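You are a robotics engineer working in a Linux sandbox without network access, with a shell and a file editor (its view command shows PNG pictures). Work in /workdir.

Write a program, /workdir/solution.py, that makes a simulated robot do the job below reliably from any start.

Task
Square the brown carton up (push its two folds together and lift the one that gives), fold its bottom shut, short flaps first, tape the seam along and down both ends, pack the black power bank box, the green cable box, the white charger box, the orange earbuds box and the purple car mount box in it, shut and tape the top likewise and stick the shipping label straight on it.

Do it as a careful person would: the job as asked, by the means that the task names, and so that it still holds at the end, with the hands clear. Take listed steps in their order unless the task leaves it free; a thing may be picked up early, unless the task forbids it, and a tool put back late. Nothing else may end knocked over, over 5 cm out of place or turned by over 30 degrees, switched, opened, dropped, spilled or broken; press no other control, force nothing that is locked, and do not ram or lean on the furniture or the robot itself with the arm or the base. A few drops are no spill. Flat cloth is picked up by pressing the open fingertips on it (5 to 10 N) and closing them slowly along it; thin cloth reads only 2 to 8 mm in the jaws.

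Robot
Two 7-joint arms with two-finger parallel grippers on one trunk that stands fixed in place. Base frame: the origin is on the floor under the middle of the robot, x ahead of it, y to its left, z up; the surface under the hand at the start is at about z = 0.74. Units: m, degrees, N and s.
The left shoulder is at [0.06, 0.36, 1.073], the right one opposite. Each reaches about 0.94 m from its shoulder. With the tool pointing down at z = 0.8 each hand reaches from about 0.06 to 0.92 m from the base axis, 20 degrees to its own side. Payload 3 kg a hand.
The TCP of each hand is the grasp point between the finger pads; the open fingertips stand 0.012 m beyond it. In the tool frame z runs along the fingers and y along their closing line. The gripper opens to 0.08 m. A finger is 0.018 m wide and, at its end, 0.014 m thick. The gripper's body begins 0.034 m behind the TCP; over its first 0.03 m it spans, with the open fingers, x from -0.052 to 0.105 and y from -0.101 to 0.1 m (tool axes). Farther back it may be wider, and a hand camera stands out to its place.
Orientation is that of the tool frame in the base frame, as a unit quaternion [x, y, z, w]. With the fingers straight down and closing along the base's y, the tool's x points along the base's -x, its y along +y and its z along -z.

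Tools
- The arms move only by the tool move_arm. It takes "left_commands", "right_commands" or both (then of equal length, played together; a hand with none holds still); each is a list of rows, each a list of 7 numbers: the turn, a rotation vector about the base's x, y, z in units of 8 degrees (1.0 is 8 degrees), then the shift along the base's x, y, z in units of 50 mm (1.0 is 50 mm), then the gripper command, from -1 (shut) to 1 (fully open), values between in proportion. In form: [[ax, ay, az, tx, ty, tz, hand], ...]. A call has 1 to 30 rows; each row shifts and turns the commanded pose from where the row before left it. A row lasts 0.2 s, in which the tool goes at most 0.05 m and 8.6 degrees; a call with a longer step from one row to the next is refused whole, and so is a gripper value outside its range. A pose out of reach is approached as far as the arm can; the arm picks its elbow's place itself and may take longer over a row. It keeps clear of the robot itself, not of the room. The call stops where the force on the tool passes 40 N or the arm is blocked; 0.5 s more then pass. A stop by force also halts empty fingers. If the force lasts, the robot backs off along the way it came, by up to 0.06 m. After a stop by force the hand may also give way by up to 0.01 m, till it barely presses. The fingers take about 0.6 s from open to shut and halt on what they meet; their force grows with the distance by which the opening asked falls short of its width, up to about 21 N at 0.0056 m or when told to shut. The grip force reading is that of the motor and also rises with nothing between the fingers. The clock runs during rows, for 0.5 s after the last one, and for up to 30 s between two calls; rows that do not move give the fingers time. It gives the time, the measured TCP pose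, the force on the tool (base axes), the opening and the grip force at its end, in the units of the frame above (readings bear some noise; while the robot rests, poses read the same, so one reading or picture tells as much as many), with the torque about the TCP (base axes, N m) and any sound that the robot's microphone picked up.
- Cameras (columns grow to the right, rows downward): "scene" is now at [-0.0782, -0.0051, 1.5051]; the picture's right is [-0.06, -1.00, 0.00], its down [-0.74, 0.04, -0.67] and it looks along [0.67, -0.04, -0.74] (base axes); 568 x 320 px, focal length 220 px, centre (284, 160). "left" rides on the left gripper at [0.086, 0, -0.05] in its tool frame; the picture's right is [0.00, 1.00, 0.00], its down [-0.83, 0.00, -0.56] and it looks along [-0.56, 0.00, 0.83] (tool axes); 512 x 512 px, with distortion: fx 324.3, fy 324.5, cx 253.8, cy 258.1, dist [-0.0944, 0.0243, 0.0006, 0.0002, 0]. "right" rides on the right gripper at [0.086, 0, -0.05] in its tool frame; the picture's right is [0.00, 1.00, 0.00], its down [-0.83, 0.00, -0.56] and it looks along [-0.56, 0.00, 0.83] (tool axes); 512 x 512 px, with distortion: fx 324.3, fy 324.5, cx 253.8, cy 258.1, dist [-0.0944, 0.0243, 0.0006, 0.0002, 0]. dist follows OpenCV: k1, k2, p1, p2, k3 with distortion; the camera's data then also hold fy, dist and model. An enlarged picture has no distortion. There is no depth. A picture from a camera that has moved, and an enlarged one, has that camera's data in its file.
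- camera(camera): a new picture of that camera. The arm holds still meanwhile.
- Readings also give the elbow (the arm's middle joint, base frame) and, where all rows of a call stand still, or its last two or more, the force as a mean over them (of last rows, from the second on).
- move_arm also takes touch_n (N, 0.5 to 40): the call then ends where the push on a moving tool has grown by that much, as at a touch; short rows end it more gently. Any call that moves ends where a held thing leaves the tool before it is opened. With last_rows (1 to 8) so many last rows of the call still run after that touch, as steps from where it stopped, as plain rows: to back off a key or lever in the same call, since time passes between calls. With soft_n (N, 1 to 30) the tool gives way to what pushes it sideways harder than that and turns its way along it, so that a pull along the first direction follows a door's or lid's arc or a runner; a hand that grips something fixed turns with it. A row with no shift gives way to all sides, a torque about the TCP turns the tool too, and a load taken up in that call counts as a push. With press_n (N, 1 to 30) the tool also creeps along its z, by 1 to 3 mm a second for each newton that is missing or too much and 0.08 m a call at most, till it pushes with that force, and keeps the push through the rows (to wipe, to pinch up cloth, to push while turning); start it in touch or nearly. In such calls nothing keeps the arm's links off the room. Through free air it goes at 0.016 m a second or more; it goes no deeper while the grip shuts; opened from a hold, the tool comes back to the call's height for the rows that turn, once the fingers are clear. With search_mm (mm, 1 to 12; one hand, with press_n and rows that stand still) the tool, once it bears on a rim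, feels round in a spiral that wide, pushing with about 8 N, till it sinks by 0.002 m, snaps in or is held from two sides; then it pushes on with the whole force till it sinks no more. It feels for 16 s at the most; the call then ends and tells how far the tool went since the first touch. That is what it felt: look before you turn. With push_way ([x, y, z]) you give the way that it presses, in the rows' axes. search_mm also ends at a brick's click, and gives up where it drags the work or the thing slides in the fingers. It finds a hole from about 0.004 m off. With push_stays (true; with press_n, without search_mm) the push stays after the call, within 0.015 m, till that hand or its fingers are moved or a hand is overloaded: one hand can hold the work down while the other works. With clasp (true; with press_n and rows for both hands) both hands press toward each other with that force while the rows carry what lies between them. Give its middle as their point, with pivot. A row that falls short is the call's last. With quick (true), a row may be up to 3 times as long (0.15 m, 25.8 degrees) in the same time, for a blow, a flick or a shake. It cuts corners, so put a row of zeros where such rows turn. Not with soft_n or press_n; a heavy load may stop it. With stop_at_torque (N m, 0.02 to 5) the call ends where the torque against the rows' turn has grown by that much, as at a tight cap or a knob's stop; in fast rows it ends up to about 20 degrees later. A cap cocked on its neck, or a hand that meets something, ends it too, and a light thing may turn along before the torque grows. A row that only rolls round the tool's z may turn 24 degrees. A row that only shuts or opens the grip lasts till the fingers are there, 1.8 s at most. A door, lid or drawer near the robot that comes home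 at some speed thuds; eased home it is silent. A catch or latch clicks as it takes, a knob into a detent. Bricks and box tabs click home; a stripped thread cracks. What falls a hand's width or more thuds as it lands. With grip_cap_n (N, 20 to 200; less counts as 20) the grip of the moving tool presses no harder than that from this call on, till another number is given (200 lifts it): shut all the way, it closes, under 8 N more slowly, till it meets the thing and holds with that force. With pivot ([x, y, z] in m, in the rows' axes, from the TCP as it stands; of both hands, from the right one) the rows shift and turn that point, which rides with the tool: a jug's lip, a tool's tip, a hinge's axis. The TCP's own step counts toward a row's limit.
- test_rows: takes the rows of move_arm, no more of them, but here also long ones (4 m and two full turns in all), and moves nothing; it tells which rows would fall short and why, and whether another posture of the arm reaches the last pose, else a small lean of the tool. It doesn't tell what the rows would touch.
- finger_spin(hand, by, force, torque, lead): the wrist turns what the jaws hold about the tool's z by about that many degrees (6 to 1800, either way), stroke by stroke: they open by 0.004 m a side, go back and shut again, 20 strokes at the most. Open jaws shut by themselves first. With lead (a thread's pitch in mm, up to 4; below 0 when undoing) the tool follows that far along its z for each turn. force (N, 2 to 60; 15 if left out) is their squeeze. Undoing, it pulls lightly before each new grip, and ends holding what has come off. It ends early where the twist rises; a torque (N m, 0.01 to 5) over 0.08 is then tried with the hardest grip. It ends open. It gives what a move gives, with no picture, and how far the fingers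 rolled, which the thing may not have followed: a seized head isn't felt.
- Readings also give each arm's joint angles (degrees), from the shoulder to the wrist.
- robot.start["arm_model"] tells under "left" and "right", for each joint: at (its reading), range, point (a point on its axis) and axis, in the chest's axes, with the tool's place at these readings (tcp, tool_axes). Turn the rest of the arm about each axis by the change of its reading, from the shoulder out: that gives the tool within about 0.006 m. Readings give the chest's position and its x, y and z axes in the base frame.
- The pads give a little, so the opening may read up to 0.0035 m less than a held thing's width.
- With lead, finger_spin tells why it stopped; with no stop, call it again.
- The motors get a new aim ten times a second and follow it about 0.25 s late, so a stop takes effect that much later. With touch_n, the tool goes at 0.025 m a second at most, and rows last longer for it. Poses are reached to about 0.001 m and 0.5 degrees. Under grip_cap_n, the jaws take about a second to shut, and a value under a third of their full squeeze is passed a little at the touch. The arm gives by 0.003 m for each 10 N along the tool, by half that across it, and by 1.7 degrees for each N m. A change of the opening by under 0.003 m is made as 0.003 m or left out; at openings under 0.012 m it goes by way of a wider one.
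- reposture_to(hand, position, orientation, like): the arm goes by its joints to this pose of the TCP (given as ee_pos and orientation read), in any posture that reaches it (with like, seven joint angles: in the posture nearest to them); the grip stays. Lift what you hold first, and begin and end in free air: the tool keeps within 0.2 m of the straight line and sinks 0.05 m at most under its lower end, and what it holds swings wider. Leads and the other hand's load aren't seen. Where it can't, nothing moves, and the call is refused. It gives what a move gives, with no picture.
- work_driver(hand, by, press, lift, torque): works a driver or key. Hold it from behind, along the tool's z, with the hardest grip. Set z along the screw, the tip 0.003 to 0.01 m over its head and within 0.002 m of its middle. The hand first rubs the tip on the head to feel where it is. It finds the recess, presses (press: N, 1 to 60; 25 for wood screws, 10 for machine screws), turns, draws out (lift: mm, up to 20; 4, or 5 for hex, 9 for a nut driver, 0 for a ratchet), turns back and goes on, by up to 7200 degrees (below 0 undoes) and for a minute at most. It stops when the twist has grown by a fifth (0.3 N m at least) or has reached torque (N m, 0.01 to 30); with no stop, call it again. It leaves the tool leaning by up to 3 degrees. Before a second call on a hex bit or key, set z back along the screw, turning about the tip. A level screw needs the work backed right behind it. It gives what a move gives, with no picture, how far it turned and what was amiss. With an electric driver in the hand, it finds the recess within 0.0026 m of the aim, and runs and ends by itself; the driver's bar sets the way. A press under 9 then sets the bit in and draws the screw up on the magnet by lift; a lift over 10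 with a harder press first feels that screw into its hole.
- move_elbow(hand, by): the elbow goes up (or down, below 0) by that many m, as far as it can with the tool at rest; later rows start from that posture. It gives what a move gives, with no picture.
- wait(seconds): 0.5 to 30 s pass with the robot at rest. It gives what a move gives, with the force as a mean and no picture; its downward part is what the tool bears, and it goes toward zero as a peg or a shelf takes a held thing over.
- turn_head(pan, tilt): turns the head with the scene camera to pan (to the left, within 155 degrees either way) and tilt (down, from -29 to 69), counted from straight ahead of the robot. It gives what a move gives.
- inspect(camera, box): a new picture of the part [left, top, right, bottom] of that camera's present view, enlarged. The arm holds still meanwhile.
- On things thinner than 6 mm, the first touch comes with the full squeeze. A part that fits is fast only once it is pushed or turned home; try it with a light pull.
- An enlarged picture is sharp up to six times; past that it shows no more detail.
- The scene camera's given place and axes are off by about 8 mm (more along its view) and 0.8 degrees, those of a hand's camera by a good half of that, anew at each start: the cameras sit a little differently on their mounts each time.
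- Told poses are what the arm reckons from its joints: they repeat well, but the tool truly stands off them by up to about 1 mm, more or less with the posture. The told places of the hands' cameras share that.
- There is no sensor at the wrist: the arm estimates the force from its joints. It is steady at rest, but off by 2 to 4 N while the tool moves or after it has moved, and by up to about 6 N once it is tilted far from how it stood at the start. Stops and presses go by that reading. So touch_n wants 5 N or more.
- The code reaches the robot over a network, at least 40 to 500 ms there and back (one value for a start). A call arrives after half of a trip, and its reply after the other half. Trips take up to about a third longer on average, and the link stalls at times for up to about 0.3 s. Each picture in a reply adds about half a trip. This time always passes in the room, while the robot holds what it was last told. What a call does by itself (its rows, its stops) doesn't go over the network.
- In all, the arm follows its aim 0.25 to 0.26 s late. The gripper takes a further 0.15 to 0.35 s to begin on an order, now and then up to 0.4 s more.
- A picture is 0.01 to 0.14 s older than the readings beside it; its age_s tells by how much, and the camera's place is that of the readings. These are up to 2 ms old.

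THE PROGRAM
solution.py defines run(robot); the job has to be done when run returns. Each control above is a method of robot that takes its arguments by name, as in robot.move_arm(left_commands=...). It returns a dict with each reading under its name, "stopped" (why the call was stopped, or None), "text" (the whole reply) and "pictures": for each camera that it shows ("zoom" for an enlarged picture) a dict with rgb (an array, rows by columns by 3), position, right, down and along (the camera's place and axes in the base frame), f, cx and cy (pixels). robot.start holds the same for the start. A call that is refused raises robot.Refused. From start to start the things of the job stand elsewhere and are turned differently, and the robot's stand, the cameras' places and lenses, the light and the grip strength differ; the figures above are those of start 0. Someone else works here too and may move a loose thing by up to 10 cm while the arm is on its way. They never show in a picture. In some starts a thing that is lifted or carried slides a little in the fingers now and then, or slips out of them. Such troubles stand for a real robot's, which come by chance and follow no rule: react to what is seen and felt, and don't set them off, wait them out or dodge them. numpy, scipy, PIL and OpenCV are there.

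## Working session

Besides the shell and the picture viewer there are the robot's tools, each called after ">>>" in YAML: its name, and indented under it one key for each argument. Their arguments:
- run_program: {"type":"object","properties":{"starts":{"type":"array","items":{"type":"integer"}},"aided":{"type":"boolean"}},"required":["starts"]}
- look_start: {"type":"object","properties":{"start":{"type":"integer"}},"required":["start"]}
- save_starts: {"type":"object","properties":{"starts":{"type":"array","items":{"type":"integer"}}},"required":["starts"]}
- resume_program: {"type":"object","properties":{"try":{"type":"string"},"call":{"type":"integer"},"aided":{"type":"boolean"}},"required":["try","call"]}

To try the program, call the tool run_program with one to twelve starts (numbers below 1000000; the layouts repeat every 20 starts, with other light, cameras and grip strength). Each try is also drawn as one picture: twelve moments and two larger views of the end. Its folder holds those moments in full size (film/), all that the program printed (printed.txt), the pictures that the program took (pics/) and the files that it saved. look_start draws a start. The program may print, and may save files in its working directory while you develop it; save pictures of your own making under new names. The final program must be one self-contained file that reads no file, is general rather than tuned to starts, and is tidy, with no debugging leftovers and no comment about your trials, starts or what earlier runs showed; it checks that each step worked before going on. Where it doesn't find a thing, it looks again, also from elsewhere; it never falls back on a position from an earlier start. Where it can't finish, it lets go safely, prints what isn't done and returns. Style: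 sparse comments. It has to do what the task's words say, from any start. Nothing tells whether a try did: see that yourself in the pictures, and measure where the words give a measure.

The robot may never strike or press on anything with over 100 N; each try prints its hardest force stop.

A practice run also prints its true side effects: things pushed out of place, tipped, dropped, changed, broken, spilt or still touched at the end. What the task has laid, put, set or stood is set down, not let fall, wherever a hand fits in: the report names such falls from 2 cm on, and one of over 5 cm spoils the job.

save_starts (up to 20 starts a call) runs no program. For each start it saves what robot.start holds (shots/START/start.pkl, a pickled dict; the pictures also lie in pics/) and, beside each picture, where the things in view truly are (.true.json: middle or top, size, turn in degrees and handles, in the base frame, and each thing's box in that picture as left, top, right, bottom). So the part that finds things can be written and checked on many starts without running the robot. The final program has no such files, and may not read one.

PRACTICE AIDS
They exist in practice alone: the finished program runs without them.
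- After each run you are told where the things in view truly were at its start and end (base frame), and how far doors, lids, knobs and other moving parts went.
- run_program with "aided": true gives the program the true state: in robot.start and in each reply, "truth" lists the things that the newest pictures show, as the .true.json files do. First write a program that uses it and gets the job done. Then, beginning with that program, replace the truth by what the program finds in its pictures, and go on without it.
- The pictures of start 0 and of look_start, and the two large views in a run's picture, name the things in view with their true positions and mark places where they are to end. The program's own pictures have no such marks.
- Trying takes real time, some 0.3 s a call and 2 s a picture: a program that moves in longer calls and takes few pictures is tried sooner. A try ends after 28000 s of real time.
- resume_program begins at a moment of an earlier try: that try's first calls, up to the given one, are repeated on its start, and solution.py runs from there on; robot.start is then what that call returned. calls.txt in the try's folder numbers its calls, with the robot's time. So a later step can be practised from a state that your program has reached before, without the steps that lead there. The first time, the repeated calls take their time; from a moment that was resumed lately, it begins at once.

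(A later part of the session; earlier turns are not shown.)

```bash
cd /workdir; ls; cat dev/core.py
```

```text
dev
pics
runs
shots
solution.py
start0
tmp
import pickle, time
import numpy as np
from scipy.spatial.transform import Rotation
from PIL import Image

TABLE = 0.74
HANDS = ('left', 'right')
X, Y, Z = np.eye(3)

def unit(v):
    v = np.asarray(v, float)
    return v / np.linalg.norm(v)

def turn(axis, degrees):
    return Rotation.from_rotvec(unit(axis) * np.radians(degrees)).as_matrix()

def rotvec(R):
    return Rotation.from_matrix(R).as_rotvec(degrees=True)

def pose(p=(0, 0, 0), R=np.eye(3)):
    T = np.eye(4)
    T[:3, :3], T[:3, 3] = R, p
    return T

def aim(z, x):
    """Tool axes with the fingers along z and the camera's side toward x."""
    z = unit(z)
    x = unit(np.asarray(x, float) - z * np.dot(x, z))
    return np.column_stack([x, np.cross(z, x), z])

def at(T, p):
    return np.asarray(p, float) @ T[:3, :3].T + T[:3, 3]

def shifted(T, d):
    return pose(T[:3, 3] + d, T[:3, :3])

def about(point, axis, degrees):
    R = turn(axis, degrees)
    return pose(point - R @ point, R)

sind, cosd = (lambda a: np.sin(np.radians(a))), (lambda a: np.cos(np.radians(a)))
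inv = np.linalg.inv
DOWN = aim(-Z, -X)

class Stuck(Exception):
    pass

class Arm:
    REST = np.array([0, 15, 15, 120, 20, 65, -45.])
    WEIGHT = np.array([1, 0.3, 1.5, 0.2, 0.35, 0.5, 0.1])

    def __init__(self, model, chest):
        self.zero, self.range = np.array(model['at']), np.array(model['range'])
        self.points = at(chest, model['point'])
        self.axes = [chest[:3, :3] @ unit(a) for a in model['axis']]
        self.tool = chest @ pose(model['tcp'], Rotation.from_matrix(np.array(model['tool_axes']).T).as_matrix())

    def chain(self, q):
        T, points, axes = np.eye(4), [], []
        for p, a, d in zip(self.points, self.axes, q - self.zero):
            points.append(at(T, p))
            axes.append(T[:3, :3] @ a)
            T = T @ about(p, a, d)
        return T @ self.tool, np.array(points), np.array(axes)

    def solve(self, goal, seed, steps=60):
        q = np.array(seed, float)
        for _ in range(steps):
            T, points, axes = self.chain(q)
            miss = np.r_[goal[:3, 3] - T[:3, 3], 0.2 * np.radians(rotvec(goal[:3, :3] @ T[:3, :3].T))]
            J = np.vstack([np.cross(axes, T[:3, 3] - points).T, 0.2 * axes.T])
            free = np.linalg.svd(J)[2][-1]
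            step = J.T @ np.linalg.solve(J @ J.T + 2e-4 * np.eye(6), miss)
            step += 0.5 * free * (free @ (self.WEIGHT * np.radians(self.REST - q)))
            q = np.clip(q + np.degrees(step) * min(1, 0.4 / np.abs(step).max()), self.range[:, 0] + 3, self.range[:, 1] - 3)
            if np.abs(step).max() < 2e-3:
                break
        return q, np.linalg.norm(miss)

    def posture(self, goal):
        tries = [self.solve(goal, [0, 20, 20, 120, bend, 65, roll]) for bend in (10, 70) for roll in (-150, -45, 60)]
        return min(tries, key=lambda t: 1e7 * max(t[1] - 0.002, 0) + self.WEIGHT @ (t[0] - self.REST) ** 2)

class Rig:
    def __init__(self, robot):
        self.robot, self.now = robot, robot.start
        self.cmd = {h: self.tcp(h) for h in HANDS}
        self.opening = {h: 0.08 for h in HANDS}
        self.calls = 0
        self.truth = {}
        self.verbose = True
        self.model()
        self.note(robot.start)

    def model(self):
        s = self.robot.start
        if 'arm_model' not in s:
            s = pickle.load(open('/workdir/shots/0/start.pkl', 'rb'))
        chest = pose(s['chest position'], np.array(s['chest axes']).T)
        self.arms = {h: Arm(s['arm_model'][h], chest) for h in HANDS}

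    def swing(self, h, goal, over=None):
        """Poses up to a height, across while the wrist turns as its joints would, and down to the goal."""
        arm, begin = self.arms[h], self.cmd[h]
        q0 = np.array(self.now[h + '_joint angles'])
        q1, miss = arm.posture(goal)
        if miss > 0.01:
            raise Stuck(f'a pose is out of the {h} arm\'s reach')
        a, b = begin[:3, 3].copy(), goal[:3, 3].copy()
        a[2], b[2] = max(a[2], over or 0), max(b[2], over or 0)
        way = [pose(a + t * (b - a), arm.chain(q0 + t * (q1 - q0))[0][:3, :3]) for t in np.arange(1, 6) / 6]
        return [pose(a, begin[:3, :3])] + way + [pose(b, goal[:3, :3]), goal]

    def go(self, left=None, right=None, over=None, **opts):
        return self.move(*[None if T is None else self.swing(h, T, over) for h, T in zip(HANDS, (left, right))], **opts)

    def note(self, r):
        for t in r.get('truth') or []:
            self.truth[t['name']] = dict(t, call=self.calls)

    def call(self, name, **kw):
        r = getattr(self.robot, name)(**kw)
        self.calls += 1
        if 'left_ee_pos' in r:
            self.now = r
        self.note(r)
        return r

    def tcp(self, h):
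        return pose(self.now[h + '_ee_pos'], Rotation.from_quat(self.now[h + '_orientation']).as_matrix())

    def force(self, h):
        return np.array(self.now[h + '_contact_force'])

    def gap(self, h):
        return self.now[h + '_finger_gap']

    def move(self, left=None, right=None, speed=0.22, spin=38, grip=None, rest=0, tag='', **opts):
        ways = {h: (w if isinstance(w, list) else [w]) for h, w in zip(HANDS, (left, right)) if w is not None}
        self.opening.update(grip or {})
        for h in grip or {}:
            ways.setdefault(h, [self.cmd[h]])
        count = max(map(len, ways.values()))
        rows, ends = {h: [] for h in ways}, {h: [] for h in ways}
        last = {h: self.cmd[h] for h in ways}
        for i in range(count):
            goal = {h: w[min(i, len(w) - 1)] for h, w in ways.items()}
            step = {h: (goal[h][:3, 3] - last[h][:3, 3], rotvec(goal[h][:3, :3] @ last[h][:3, :3].T)) for h in ways}
            n = max(int(np.ceil(max(np.linalg.norm(d) / speed, np.linalg.norm(w) / spin, 0.01) / 0.2 - 1e-6)) for d, w in step.values())
            for h, (d, w) in step.items():
                rows[h] += [[*(w / n / 8), *(d / n / 0.05), self.opening[h] / 0.04 - 1]] * n
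            last = goal
        for h in ways:
            rows[h] += [[0.0] * 6 + [self.opening[h] / 0.04 - 1]] * rest
        total = len(next(iter(rows.values())))
        for k in range(0, total, 30):
            r = self.call('move_arm', **{h + '_commands': [[float(v) for v in row] for row in rows[h][k:k + 30]] for h in ways}, **opts)
            short = [k for k in r if 'out of reach' in k]
            if r['stopped'] or short:
                break
        for h in ways:
            self.cmd[h] = self.tcp(h) if r['stopped'] or short or 'press_n' in opts else last[h]
        if self.verbose:
            o = f"#{self.calls} t{r['time']:.0f} {tag}"
            for h in ways:
                T = self.tcp(h)
                e = np.round((T[:3, 3] - last[h][:3, 3]) * 1000).astype(int)
                o += f" | {h[0]} {np.round(T[:3, 3], 3).tolist()} e{e.tolist()} {np.linalg.norm(rotvec(T[:3, :3] @ last[h][:3, :3].T)):.0f}d F{self.force(h).tolist()} g{self.gap(h) * 1000:.1f}/{self.now[h + '_grasp_force']:.0f}"
            extra = {k: str(v)[:90] for k, v in r.items() if not k.startswith(('left_', 'right_', 'chest', 'head', 'left joints', 'right joints', 'stopped in', 'stops so')) and k not in ('time', 'text', 'pictures', 'truth') and v}
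            print(o, extra or '')
        if short:
            self.joints()
            raise Stuck(r[short[0]])
        if r['stopped'] and 'touch_n' not in opts and self.strict:
            self.joints()
            raise Stuck(r['stopped'])
        return r['stopped']

    strict = True

    def grip(self, rest=0, **openings):
        return self.move(grip=openings, rest=rest)

    def sync(self):
        self.call('wait', seconds=0.5)
        self.cmd = {h: self.tcp(h) for h in HANDS}

    def joints(self):
        print('   joints', *[np.round(self.now[h + '_joint angles']).astype(int).tolist() for h in HANDS])

    def shot(self, cam, name=None, box=None):
        r = self.call('camera', camera=cam) if box is None else self.call('inspect', camera=cam, box=[int(b) for b in box])
        p = list(r['pictures'].values())[0]
        if name:
            Image.fromarray(p['rgb']).save(name + '.png')
        return p

    def lookpose(self, cam, target, down):
        cam = np.array(cam, float); a = unit(np.array(target) - cam)
        dn = unit(np.array(down, float) - a * (np.dot(down, a))); r = np.cross(dn, a)
        R = np.array([r, dn, a]).T @ np.array([[0, 1, 0], [-.827, 0, -.562], [-.562, 0, .827]])
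        R = Rotation.from_matrix(R).as_matrix()
        return pose(cam - R @ [0.086, 0, -0.05], R)

    def peek(self, name, centre, half=0.25):
        from vis0 import project
        cam = self.robot.start['pictures'].get('scene') if not hasattr(self, 'scene') else self.scene
        self.scene = {k: v for k, v in cam.items() if k != 'rgb'}
        c = project(cam, centre); s = half * cam['f'] / np.linalg.norm(centre - cam['position'])
        return self.shot('scene', name, [max(0, c[0] - s * 1.775), max(0, c[1] - s), min(568, c[0] + s * 1.775), min(320, c[1] + s)])

    def carton(self):
        o = ''
        for n, t in self.truth.items():
            if n.startswith('brown') and t['call'] == self.calls:
                s = ''.join(w[0] for w in n.split()[2:]) if 'back' not in n else 'B' + ''.join(w[0] for w in n.split()[3:])
                o += f" {s}={t['now']:.0f}" if 'now' in t else f" [{s} {t.get('centre', t.get('top'))} y{t.get('yaw')} t{t.get('tilt')}]"
        print('   carton', o)

    def save(self, name):
        pickle.dump({k: v for k, v in self.__dict__.items() if k not in ('robot', 'arms')}, open(f'ck_{name}.pkl', 'wb'))
        print(f'== checkpoint {name} call {self.calls}')

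    def load(self, run, name):
        self.__dict__.update(pickle.load(open(f'/workdir/runs/{run}/ck_{name}.pkl', 'rb')))

def true_gun(b):
    t = b.truth['red tape gun']; T = b.tcp('right')
    c, h = np.array(t['centre']), np.array(t['handles'][0])
    v = T[:3, 1] * b.__dict__.get('vsign', 1)
    u = unit(c - h - 0.0164 * v); v = unit(v - u * (u @ v))
    G = pose(c, np.column_stack([u, v, np.cross(u, v)]))
    g = inv(G) @ T
    print('   grasp in gun', np.round(g[:3, 3], 4), 'droop', round(np.degrees(np.arcsin(g[0, 2])), 1), 'twist', round(np.degrees(np.arcsin(g[0, 1])), 1), 'roller', np.round(at(G, [0.1415, -0.0505, 0]), 3), t['tilt'], t['call'] == b.calls)
    return g
```

```bash
cd /workdir; ls runs; cat runs/041_start0/solution.py; cat runs/041_start0/printed.txt | tail -60
```

```text
002_start1
003_start0
004_start0
005_start0
006_start17
007_start0
008_start0
009_start0
010_start0
011_start0
012_start0
013_start0
014_start0
015_start0
016_start0
017_start0
018_start0
019_start0
020_start0
021_start0
022_start0
023_start0
024_start0
025_start0
026_start0
027_start0
028_start0
029_start0
030_start0
031_start0
032_start0
033_start0
034_start0
035_start0
036_start0
037_start0
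038_start0
039_start0
040_start0
041_start0
import sys; sys.path.insert(0,'/workdir/dev')
from core import *
def run(robot):
    b=Rig(robot); b.load('040_start0','out'); b.strict=False
    K=pose([0.652,-0.009,0.917])
    g=pose([-0.04,-0.0167,0.007],turn(Y,-21.5)@aim(-Z,-X))
    def gun(x,z,n):
        R=np.column_stack([-Z,X,-Y])@turn(Z,-n)
        return K@pose([x,0,z],R)@pose([-0.1415,0.0505,0])@g
    def go(*W,**k):
        b.move(None,[gun(*w) for w in W],speed=0.03,spin=20,rest=3,tag=str(W[-1]),**k)
    go((-0.09,0.008,-45),(-0.11,0.006,-60),(-0.122,0.004,-70),(-0.126,0.0,-80),(-0.124,-0.008,-85),(-0.121,-0.015,-80))
    go((-0.118,-0.025,-72)); go((-0.116,-0.035,-64)); go((-0.114,-0.045,-56)); go((-0.114,-0.055,-48)); b.shot('right'); true_gun(b)
    go((-0.12,-0.055,-40))
    b.move(None,gun(-0.15,-0.055,-45),speed=0.05,rest=2)
    b.move(None,gun(-0.15,0.06,-35),speed=0.1,rest=2)
    b.move(None,shifted(b.cmd['right'],[0.0,-0.25,0])); b.peek('h',np.array([0.6,0,0.89]),0.11); b.carton()
    b.move(shifted(b.cmd['left'],[-0.17,0,0]),speed=0.06,rest=2); b.peek('i',np.array([0.5,0,0.89]),0.2); b.carton()
    t=b.truth['brown carton inside']; K=pose([*t['top'][:2],0.917],turn(Z,(t['yaw']+90)%180-90))
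    b.move(None,[shifted(gun(0.15,0.06,20),[0,-0.15,0]),gun(0.15,0.06,20),gun(0.15,-0.05,20)])
    b.save('back')
    for n,x in ((15,0.11),(25,0.112),(35,0.115),(45,0.118)):
        go((0.135,-0.045,n)); go((x,-0.045,n),(x,-0.012,n)); h=b.now.get('heard'); b.joints()
        if h: break
        go((0.135,-0.012,n))
#96 t176 (-0.121, -0.015, -80) | r [0.356, -0.016, 0.965] e[-2, 0, -1] 1d F[-6.8, 1.1, -4.5] g22.0/21 {'heard': 'rip'}
#97 t178 (-0.118, -0.025, -72) | r [0.371, -0.017, 0.979] e[-1, -1, -1] 1d F[-5.4, 1.1, -4.6] g22.5/21 
#98 t180 (-0.116, -0.035, -64) | r [0.387, -0.017, 0.991] e[-1, -1, -1] 1d F[-3.6, 0.8, -4.0] g22.7/22 {'heard': 'rip'}
#99 t182 (-0.114, -0.045, -56) | r [0.406, -0.017, 1.001] e[-1, -1, -1] 1d F[-3.9, 0.7, -4.4] g23.0/21 
#100 t184 (-0.114, -0.055, -48) | r [0.426, -0.016, 1.008] e[0, 0, -1] 1d F[-2.8, 0.6, -4.1] g23.0/21 
   grasp in gun [-0.0402 -0.017   0.0071] droop 20.0 twist -2.6 roller [ 0.53  -0.013  0.855] 89 True
#102 t186 (-0.12, -0.055, -40) | r [0.441, -0.017, 1.022] e[0, -1, -1] 0d F[-0.1, 0.7, -3.3] g23.0/20 
#103 t188  | r [0.398, -0.016, 1.014] e[1, 0, 0] 0d F[0.5, 0.4, -4.1] g23.0/21 
#104 t191  | r [0.426, -0.017, 1.144] e[0, -1, -1] 0d F[-0.2, -0.4, -4.7] g24.8/21 {'heard': 'snap'}
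#105 t193  | r [0.425, -0.266, 1.145] e[0, 0, 0] 0d F[-0.6, 1.5, -4.1] g22.5/21 
   carton  [ [0.654, 0.067, 0.866] y-180.0 t90] [i [0.654, -0.009, 0.911] y-180.0 tNone] Bw=91 Bbf=90 fbf=90 ftf=-0 rw=89 rbf=90 rtf=0
#107 t197  | l [0.486, 0.056, 0.931] e[4, 3, 7] 0d F[6.9, -1.2, 13.2] g59.2/0 
   carton  [ [0.487, 0.067, 0.866] y-180.0 t90] [i [0.487, -0.01, 0.911] y-180.0 tNone] Bw=91 Bbf=90 fbf=90 ftf=-0 rw=89 rbf=90 rtf=0
#109 t201  | r [0.732, -0.017, 1.026] e[1, 0, 0] 1d F[0.0, 0.6, -3.1] g22.0/21 
== checkpoint back call 109
#110 t203 (0.135, -0.045, 15) | r [0.702, -0.017, 1.038] e[0, 0, 0] 0d F[1.3, 0.5, -3.8] g22.0/21 
#111 t207 (0.11, -0.012, 15) | r [0.678, -0.018, 1.072] e[2, -1, 0] 1d F[1.9, 0.1, -5.2] g22.7/22 
   joints [-2, 9, 38, 132, -8, 41, -48] [-10, 29, 32, 98, 65, 60, 80]
#112 t209 (0.135, -0.012, 15) | r [0.702, -0.017, 1.072] e[0, 0, 0] 0d F[-0.6, -0.3, -3.9] g22.0/21 
#113 t212 (0.135, -0.045, 25) | r [0.73, -0.017, 1.022] e[1, 0, 0] 0d F[0.5, 0.3, -3.7] g22.0/21 
#114 t216 (0.112, -0.012, 25) | r [0.709, -0.018, 1.055] e[3, -1, 0] 1d F[3.0, 0.3, -5.8] g22.7/21 
   joints [-2, 9, 38, 132, -8, 41, -48] [-8, 38, 29, 87, 60, 66, 91]
#115 t218 (0.135, -0.012, 25) | r [0.73, -0.018, 1.056] e[1, -1, 0] 0d F[-0.5, -0.2, -4.6] g22.0/21 
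#116 t221 (0.135, -0.045, 35) | r [0.754, -0.017, 1.001] e[1, 0, 0] 0d F[0.2, 0.8, -4.0] g22.0/21 
#117 t224 (0.115, -0.012, 35) | r [0.735, -0.018, 1.035] e[2, -1, 0] 1d F[3.1, -0.6, -5.0] g22.7/21 
   joints [-2, 9, 38, 132, -8, 41, -48] [-5, 46, 27, 76, 58, 71, 103]
#118 t226 (0.135, -0.012, 35) | r [0.754, -0.018, 1.034] e[0, -1, 0] 0d F[-0.2, 1.1, -5.6] g22.0/21 
#119 t230 (0.135, -0.045, 45) | r [0.775, -0.017, 0.976] e[1, 0, -1] 0d F[0.4, 0.3, -4.8] g22.0/22 
#120 t233 (0.118, -0.012, 45) | r [0.759, -0.019, 1.01] e[2, -2, 0] 1d F[3.8, 0.2, -5.4] g22.5/21 
   joints [-2, 9, 38, 132, -8, 41, -49] [-3, 56, 26, 63, 55, 77, 114]
#121 t235 (0.135, -0.012, 45) | r [0.775, -0.017, 1.009] e[1, 0, -1] 0d F[0.0, 0.9, -4.2] g22.0/21 
```

View /workdir/start0/pics/000_scene.png

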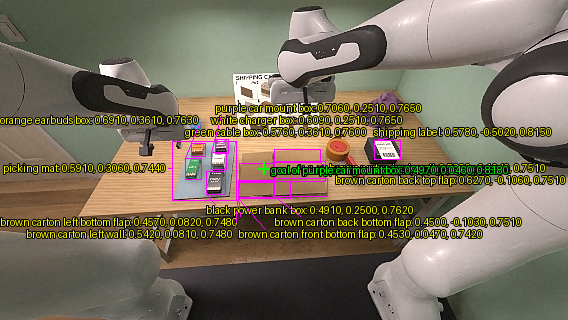

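```bash
cd /workdir; ls runs/041_start0 runs/040_start0 runs/041_start0/pics tmp; cat runs/040_start0/solution.py; cat runs/040_start0/printed.txt; cat runs/034_start0/solution.py; cat runs/034_start0/printed.txt
```

```text
runs/040_start0:
a.png
calls.txt
ck_out.pkl
film
film.png
h.png
pics
printed.txt
solution.py

runs/041_start0:
calls.txt
ck_back.pkl
film
film.png
h.png
i.png
pics
printed.txt
solution.py

runs/041_start0/pics:
140_right.json
140_right.png
146_zoom.json
146_zoom.png
148_zoom.json
148_zoom.png

tmp:
a.py
m.png
m2.png
sheet0.png
sheet1.png
tab.py
import sys; sys.path.insert(0,'/workdir/dev')
from core import *
def run(robot):
    b=Rig(robot); b.load('035_start0','side'); b.strict=False
    K=pose([0.542,-0.009,0.917])
    g=pose([-0.04,-0.0167,0.007],turn(Y,-21.5)@aim(-Z,-X))
    def gun(x,z,n):
        R=np.column_stack([-Z,X,-Y])@turn(Z,-n)
        return K@pose([x,0,z],R)@pose([-0.1415,0.0505,0])@g
    def go(*W,**k):
        b.move(None,[gun(*w) for w in W],speed=0.03,spin=20,rest=3,tag=str(W[-1]),**k); b.shot('right'); true_gun(b)
    go(*[(0.03-0.12*t,0.009,10-55*t) for t in np.linspace(0.1,1,10)])
    l=b.cmd['left']; r=b.cmd['right']
    b.move(shifted(l,[0,0,0.03]),shifted(r,[0,0,0.012]))
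    T=K@pose([0,0.05,0.012],aim(-Z,-X))@pose([0,0,0],turn(Z,0))
    T=K@pose([0.0,0.062,0.012],aim(-Z,Y))
    b.move(shifted(T,[0,0,0.03])); b.move(shifted(T,[0,0,-0.002]),speed=0.05,rest=2)
    b.move(shifted(b.cmd['left'],[0.11,0,0]),shifted(b.cmd['right'],[0.11,0,0]),speed=0.05,rest=2); b.peek('a',np.array([0.6,0,0.89]),0.2); b.carton()
    t=b.truth['brown carton inside']; K=pose([*t['top'][:2],0.917],turn(Z,(t['yaw']+90)%180-90))
    b.move(shifted(b.cmd['left'],[0,0,-0.003]))
    b.save('out')
    go((-0.09,0.008,-45),(-0.11,0.006,-60),(-0.122,0.004,-70))
    go((-0.126,0.0,-80),(-0.125,-0.008,-90),(-0.122,-0.012,-95))
    go((-0.122,-0.06,-95)); b.joints()
    b.move(None,gun(-0.15,-0.06,-80),speed=0.05,rest=2)
    b.move(None,gun(-0.15,0.03,-45),speed=0.1,rest=2)
    b.move(None,shifted(b.cmd['right'],[0.0,-0.25,0])); b.peek('h',np.array([0.6,0,0.89]),0.11); b.carton()
#87 t158 (np.float64(-0.09), 0.009, np.float64(-45.0)) | r [0.348, -0.017, 1.078] e[0, -1, 0] 1d F[0.3, 0.2, 3.3] g22.0/21 {'heard': 'rip, rip, rip'}
   grasp in gun [-0.0391 -0.0166  0.0071] droop 21.3 twist 1.5 roller [ 0.458 -0.01   0.931] 90 True
#89 t159  | l [0.543, 0.058, 0.958] e[0, 4, 0] 0d F[1.5, -1.2, 1.4] g60.0/0 | r [0.348, -0.016, 1.088] e[1, 0, -2] 1d F[0.4, -0.1, -4.4] g22.0/21 
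#90 t160  | l [0.542, 0.057, 0.959] e[0, 4, 0] 0d F[1.1, -0.6, 2.7] g60.0/0 
#91 t162  | l [0.542, 0.056, 0.931] e[0, 3, 4] 0d F[0.6, -1.1, 9.1] g60.0/0 
#92 t166  | l [0.652, 0.057, 0.931] e[0, 4, 4] 0d F[-0.4, -1.7, 8.6] g60.0/0 | r [0.459, -0.018, 1.089] e[2, -2, -2] 1d F[1.3, -3.0, -4.6] g22.0/21 
   carton  [ [0.652, 0.068, 0.866] y180.0 t90] [i [0.652, -0.009, 0.911] y180.0 tNone] Bw=91 Bbf=90 fbf=90 ftf=-0 rw=89 rbf=90 rtf=0
#94 t167  | l [0.652, 0.057, 0.931] e[0, 4, 7] 0d F[-2.3, -1.1, 14.1] g60.0/0 
== checkpoint out call 94
#95 t172 (-0.122, 0.004, -70) | r [0.371, -0.016, 1.015] e[0, -1, 0] 0d F[-1.3, 0.1, 0.3] g22.0/21 {'heard': 'rip'}
   grasp in gun [-0.0399 -0.0171  0.007 ] droop 20.8 twist 0.6 roller [ 0.531 -0.011  0.924] 90 True
#97 t177 (-0.122, -0.012, -95) | r [0.344, -0.017, 0.921] e[-2, -1, -2] 0d F[-4.9, 0.7, -4.0] g22.0/21 {'heard': 'rip'}
   grasp in gun [-0.0396 -0.0173  0.0068] droop 20.0 twist 0.6 roller [ 0.528 -0.014  0.905] 90 True
#99 t181 (-0.122, -0.06, -95) | r [0.344, -0.017, 0.874] e[-2, -1, -1] 0d F[-5.8, 1.9, -2.9] g22.0/21 {'heard': 'rip'}
   grasp in gun [-0.0395 -0.0169  0.007 ] droop 20.6 twist 0.6 roller [ 0.528 -0.012  0.857] 90 True
   joints [1, 33, 30, 99, -19, 54, -51] [-24, 35, 48, 159, 132, 75, -113]
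#101 t183  | r [0.329, -0.016, 0.921] e[0, 0, -1] 0d F[-0.8, 1.3, -4.1] g22.0/21 
#102 t186  | r [0.397, -0.016, 1.098] e[0, 0, -1] 0d F[0.3, 0.3, -3.2] g22.0/20 
#103 t189  | r [0.397, -0.267, 1.098] e[-1, -1, -1] 0d F[0.0, 0.8, -2.2] g22.0/21 {'heard': 'snap'}
   carton  [ [0.654, 0.067, 0.866] y-180.0 t90] [i [0.654, -0.009, 0.911] y-180.0 tNone] Bw=91 Bbf=90 fbf=90 ftf=-0 rw=89 rbf=90 rtf=0
import sys; sys.path.insert(0,'/workdir/dev')
from core import *
def run(robot):
    b=Rig(robot); b.load('033_start0','longs'); b.strict=False
    c=np.array([0.54,0,0.92])
    def see(n,c=c,h=0.2): b.peek(n,c,h); b.carton()
    K=pose([0.543,-0.011,0.917])
    G=pose([0.6,-0.319,0.769],turn(Z,11))
    g=pose([-0.04,-0.0164,0.006],DOWN)
    def hold(z): return K@pose([-0.085,0,z+0.012],DOWN)
    b.go(hold(0.07),shifted(G@g,[0,0,0.1]),over=1.05,grip=dict(left=0.056,right=0.05)); b.joints()
    b.move(hold(0.05),G@g,speed=0.1)
    for a,op in ((55,0.044),(65,0.034),(78,0.024)):
        b.move(hold(0.068*cosd(a)+0.002),grip=dict(left=op),speed=0.05)
    b.move(hold(-0.001),speed=0.04,grip=dict(right=0),rest=5); see('a')
    b.move(None,shifted(G@g,[0,0,0.1]),speed=0.1,rest=3)
    b.move(None,shifted(G@g,[0,0,0.3]))
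    b.shot('right'); g=true_gun(b)
    def gun(x,z,n):
        R=np.column_stack([-Z,X,-Y])@turn(Z,-n)
        return K@pose([x,0,z],R)@pose([-0.1415,0.0505,0])@g
    b.move(None,gun(0.16,0.05,10),rest=3); b.joints()
    b.shot('right'); g=true_gun(b)
    b.move(None,gun(0.14,-0.05,10),rest=3); see('b'); true_gun(b)
    b.save('wall')
    b.move(None,gun(0.1235,-0.05,10),speed=0.03,rest=5); b.shot('right'); true_gun(b); b.carton()
    W=[gun(0.1235,-0.005,10)]+[gun(0.112+0.0115*cosd(a),-0.001+0.012*sind(a),10) for a in (0,30,60,90)]
    b.move(None,W,speed=0.03,rest=2); see('c'); true_gun(b)
    b.move(None,gun(0.03,0.011,10),speed=0.03,rest=2); see('d'); true_gun(b)
    b.save('top')
    b.move(None,gun(0.03,0.05,10),speed=0.03,rest=2); see('e',h=0.12); b.shot('left','f')
    print(b.now['text'][-600:]); print(b.truth.keys())
#59 t104  | l [0.458, -0.008, 1.0] e[0, 3, 1] 0d F[3.1, -1.8, 2.6] g56.0/0 | r [0.564, -0.343, 0.875] e[0, -1, 0] 0d F[0.5, 0.4, -0.4] g50.0/0 
   joints [-26, 11, 71, 125, -14, 52, 52] [-25, 13, 26, 136, -10, 32, -2]
#60 t106  | l [0.458, -0.008, 0.98] e[0, 3, 1] 0d F[1.2, -2.7, 2.4] g56.0/0 | r [0.564, -0.344, 0.775] e[0, -1, 0] 0d F[-0.7, 0.8, -0.6] g50.0/0 
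#61 t107  | l [0.458, -0.008, 0.972] e[0, 3, 1] 0d F[2.0, -0.2, 3.1] g44.0/0 
#62 t109  | l [0.458, -0.009, 0.962] e[1, 2, 2] 0d F[2.5, -2.4, 5.6] g34.0/0 
#63 t110  | l [0.458, -0.008, 0.948] e[0, 3, 3] 0d F[0.2, -2.6, 7.3] g23.8/0 
#64 t112  | l [0.459, -0.009, 0.932] e[1, 2, 4] 0d F[1.6, -1.7, 10.2] g23.0/0 | r [0.564, -0.343, 0.775] e[0, -1, 0] 0d F[0.0, -0.3, -0.3] g22.0/21 
   carton  [ [0.543, 0.068, 0.866] y180.0 t90] Bw=91 Bbf=89 lbf=93 fbf=89 rw=89 rbf=90 rtf=0
#66 t115  | r [0.564, -0.343, 0.876] e[0, 0, 0] 0d F[0.0, -0.6, -5.3] g22.0/21 
#67 t116  | r [0.564, -0.344, 1.075] e[1, -1, 0] 0d F[0.5, 0.6, -4.8] g22.0/21 
   grasp in gun [-0.0405 -0.0173  0.0072] droop 22.2 twist 0.2 roller [ 0.733 -0.344  0.999] 22 True
#69 t121  | r [0.768, -0.018, 1.139] e[1, 0, -1] 1d F[0.4, 0.6, -3.0] g22.0/21 
   joints [-17, 21, 61, 127, -26, 45, 61] [-7, 42, 33, 70, 51, 65, 92]
   grasp in gun [-0.0399 -0.0166  0.0074] droop 21.7 twist 0.5 roller [ 0.705 -0.011  0.966] 90 True
#71 t123  | r [0.749, -0.019, 1.039] e[1, 0, 0] 0d F[-0.3, 0.4, -3.3] g22.0/21 
   carton  [ [0.543, 0.068, 0.867] y180.0 t90] [i [0.543, -0.009, 0.911] y180.0 tNone] Bw=91 Bbf=90 lbf=93 fbf=90 rw=89 rbf=90 rtf=0
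   grasp in gun [-0.0399 -0.0167  0.0067] droop 21.5 twist 0.1 roller [ 0.682 -0.012  0.867] 90 True
== checkpoint wall call 72
#73 t126  | r [0.733, -0.019, 1.039] e[1, -1, -1] 0d F[0.9, 0.8, -4.1] g22.0/21 
   grasp in gun [-0.0409 -0.0166  0.007 ] droop 21.5 twist 0.4 roller [ 0.668 -0.012  0.865] 90 True
   carton  [ [0.543, 0.068, 0.867] y180.0 t90] [i [0.543, -0.009, 0.911] y180.0 tNone] Bw=91 Bbf=90 lbf=93 fbf=90 rw=89 rbf=90 rtf=0
#75 t130  | r [0.722, -0.019, 1.1] e[2, -1, 0] 0d F[3.9, -0.1, -1.6] g22.0/21 {'heard': 'rip'}
   carton  [ [0.543, 0.068, 0.866] y180.0 t90] [i [0.543, -0.009, 0.911] y180.0 tNone] Bw=91 Bbf=90 lbf=93 fbf=90 rw=89 rbf=90 rtf=0
   grasp in gun [-0.0402 -0.0166  0.007 ] droop 21.5 twist 0.3 roller [ 0.657 -0.012  0.927] 90 True
#77 t134  | r [0.638, -0.019, 1.102] e[1, -1, 1] 1d F[0.6, 1.3, 3.0] g22.0/21 {'heard': 'rip, rip'}
   carton  [ [0.542, 0.068, 0.866] y180.0 t90] [i [0.542, -0.009, 0.911] y180.0 tNone] Bw=91 Bbf=90 lbf=93 fbf=90 rw=89 rbf=90 rtf=0
   grasp in gun [-0.0407 -0.0167  0.0075] droop 22.2 twist 0.1 roller [ 0.57  -0.009  0.93 ] 90 True
== checkpoint top call 78
#79 t137  | r [0.638, -0.019, 1.139] e[0, -1, -1] 0d F[-1.0, 0.1, -4.7] g22.0/21 
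   carton  [ [0.542, 0.068, 0.866] y180.0 t90] [i [0.542, -0.009, 0.911] y180.0 tNone] Bw=91 Bbf=90 lbf=93 fbf=90 rw=89 rbf=90 rtf=0
1, -26.1, 45.3, 60.9]
left_elbow: [0.2241, 0.3349, 1.354]
right_ee_pos: [0.638, -0.0189, 1.1389]
right_orientation: [0.619, 0.545, 0.342, -0.45]
right_contact_force: [-1.0, 0.1, -4.7]
right_mean force: [-0.93, 0.09, -4.48]
right_moment: [0.08, 0.13, 0.2]
right_finger_gap: 0.022
right_grasp_force: 21.1
right_joint angles: [-19.5, 18.0, 41.7, 105.2, 66.9, 60.5, 80.1]
right_elbow: [0.2261, -0.36, 1.3542]
right joints allow a turn about the tool's z of: [40.0, -350.0]
chest position: [0.0001, -0.0, 1.0731]
chest axes: [[1.0, 0.0, 0.0], [0.0, 1.0, 0.0], [0.0, 0.0, 1.0]]
head pan, tilt: [-3.4, 47.9]
dict_keys(['brown carton', 'black power bank box', 'brown carton inside', 'green cable box', 'white charger box', 'orange earbuds box', 'purple car mount box', 'shipping label', 'picking mat', 'brown carton back wall', 'brown carton back bottom flap', 'brown carton back top flap', 'brown carton left bottom flap', 'brown carton front bottom flap', 'brown carton left wall', 'brown carton front top flap', 'red tape gun', 'brown carton left top flap', 'brown carton right wall', 'brown carton right bottom flap', 'brown carton right top flap', 'leaflet', 'label feeder'])
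```

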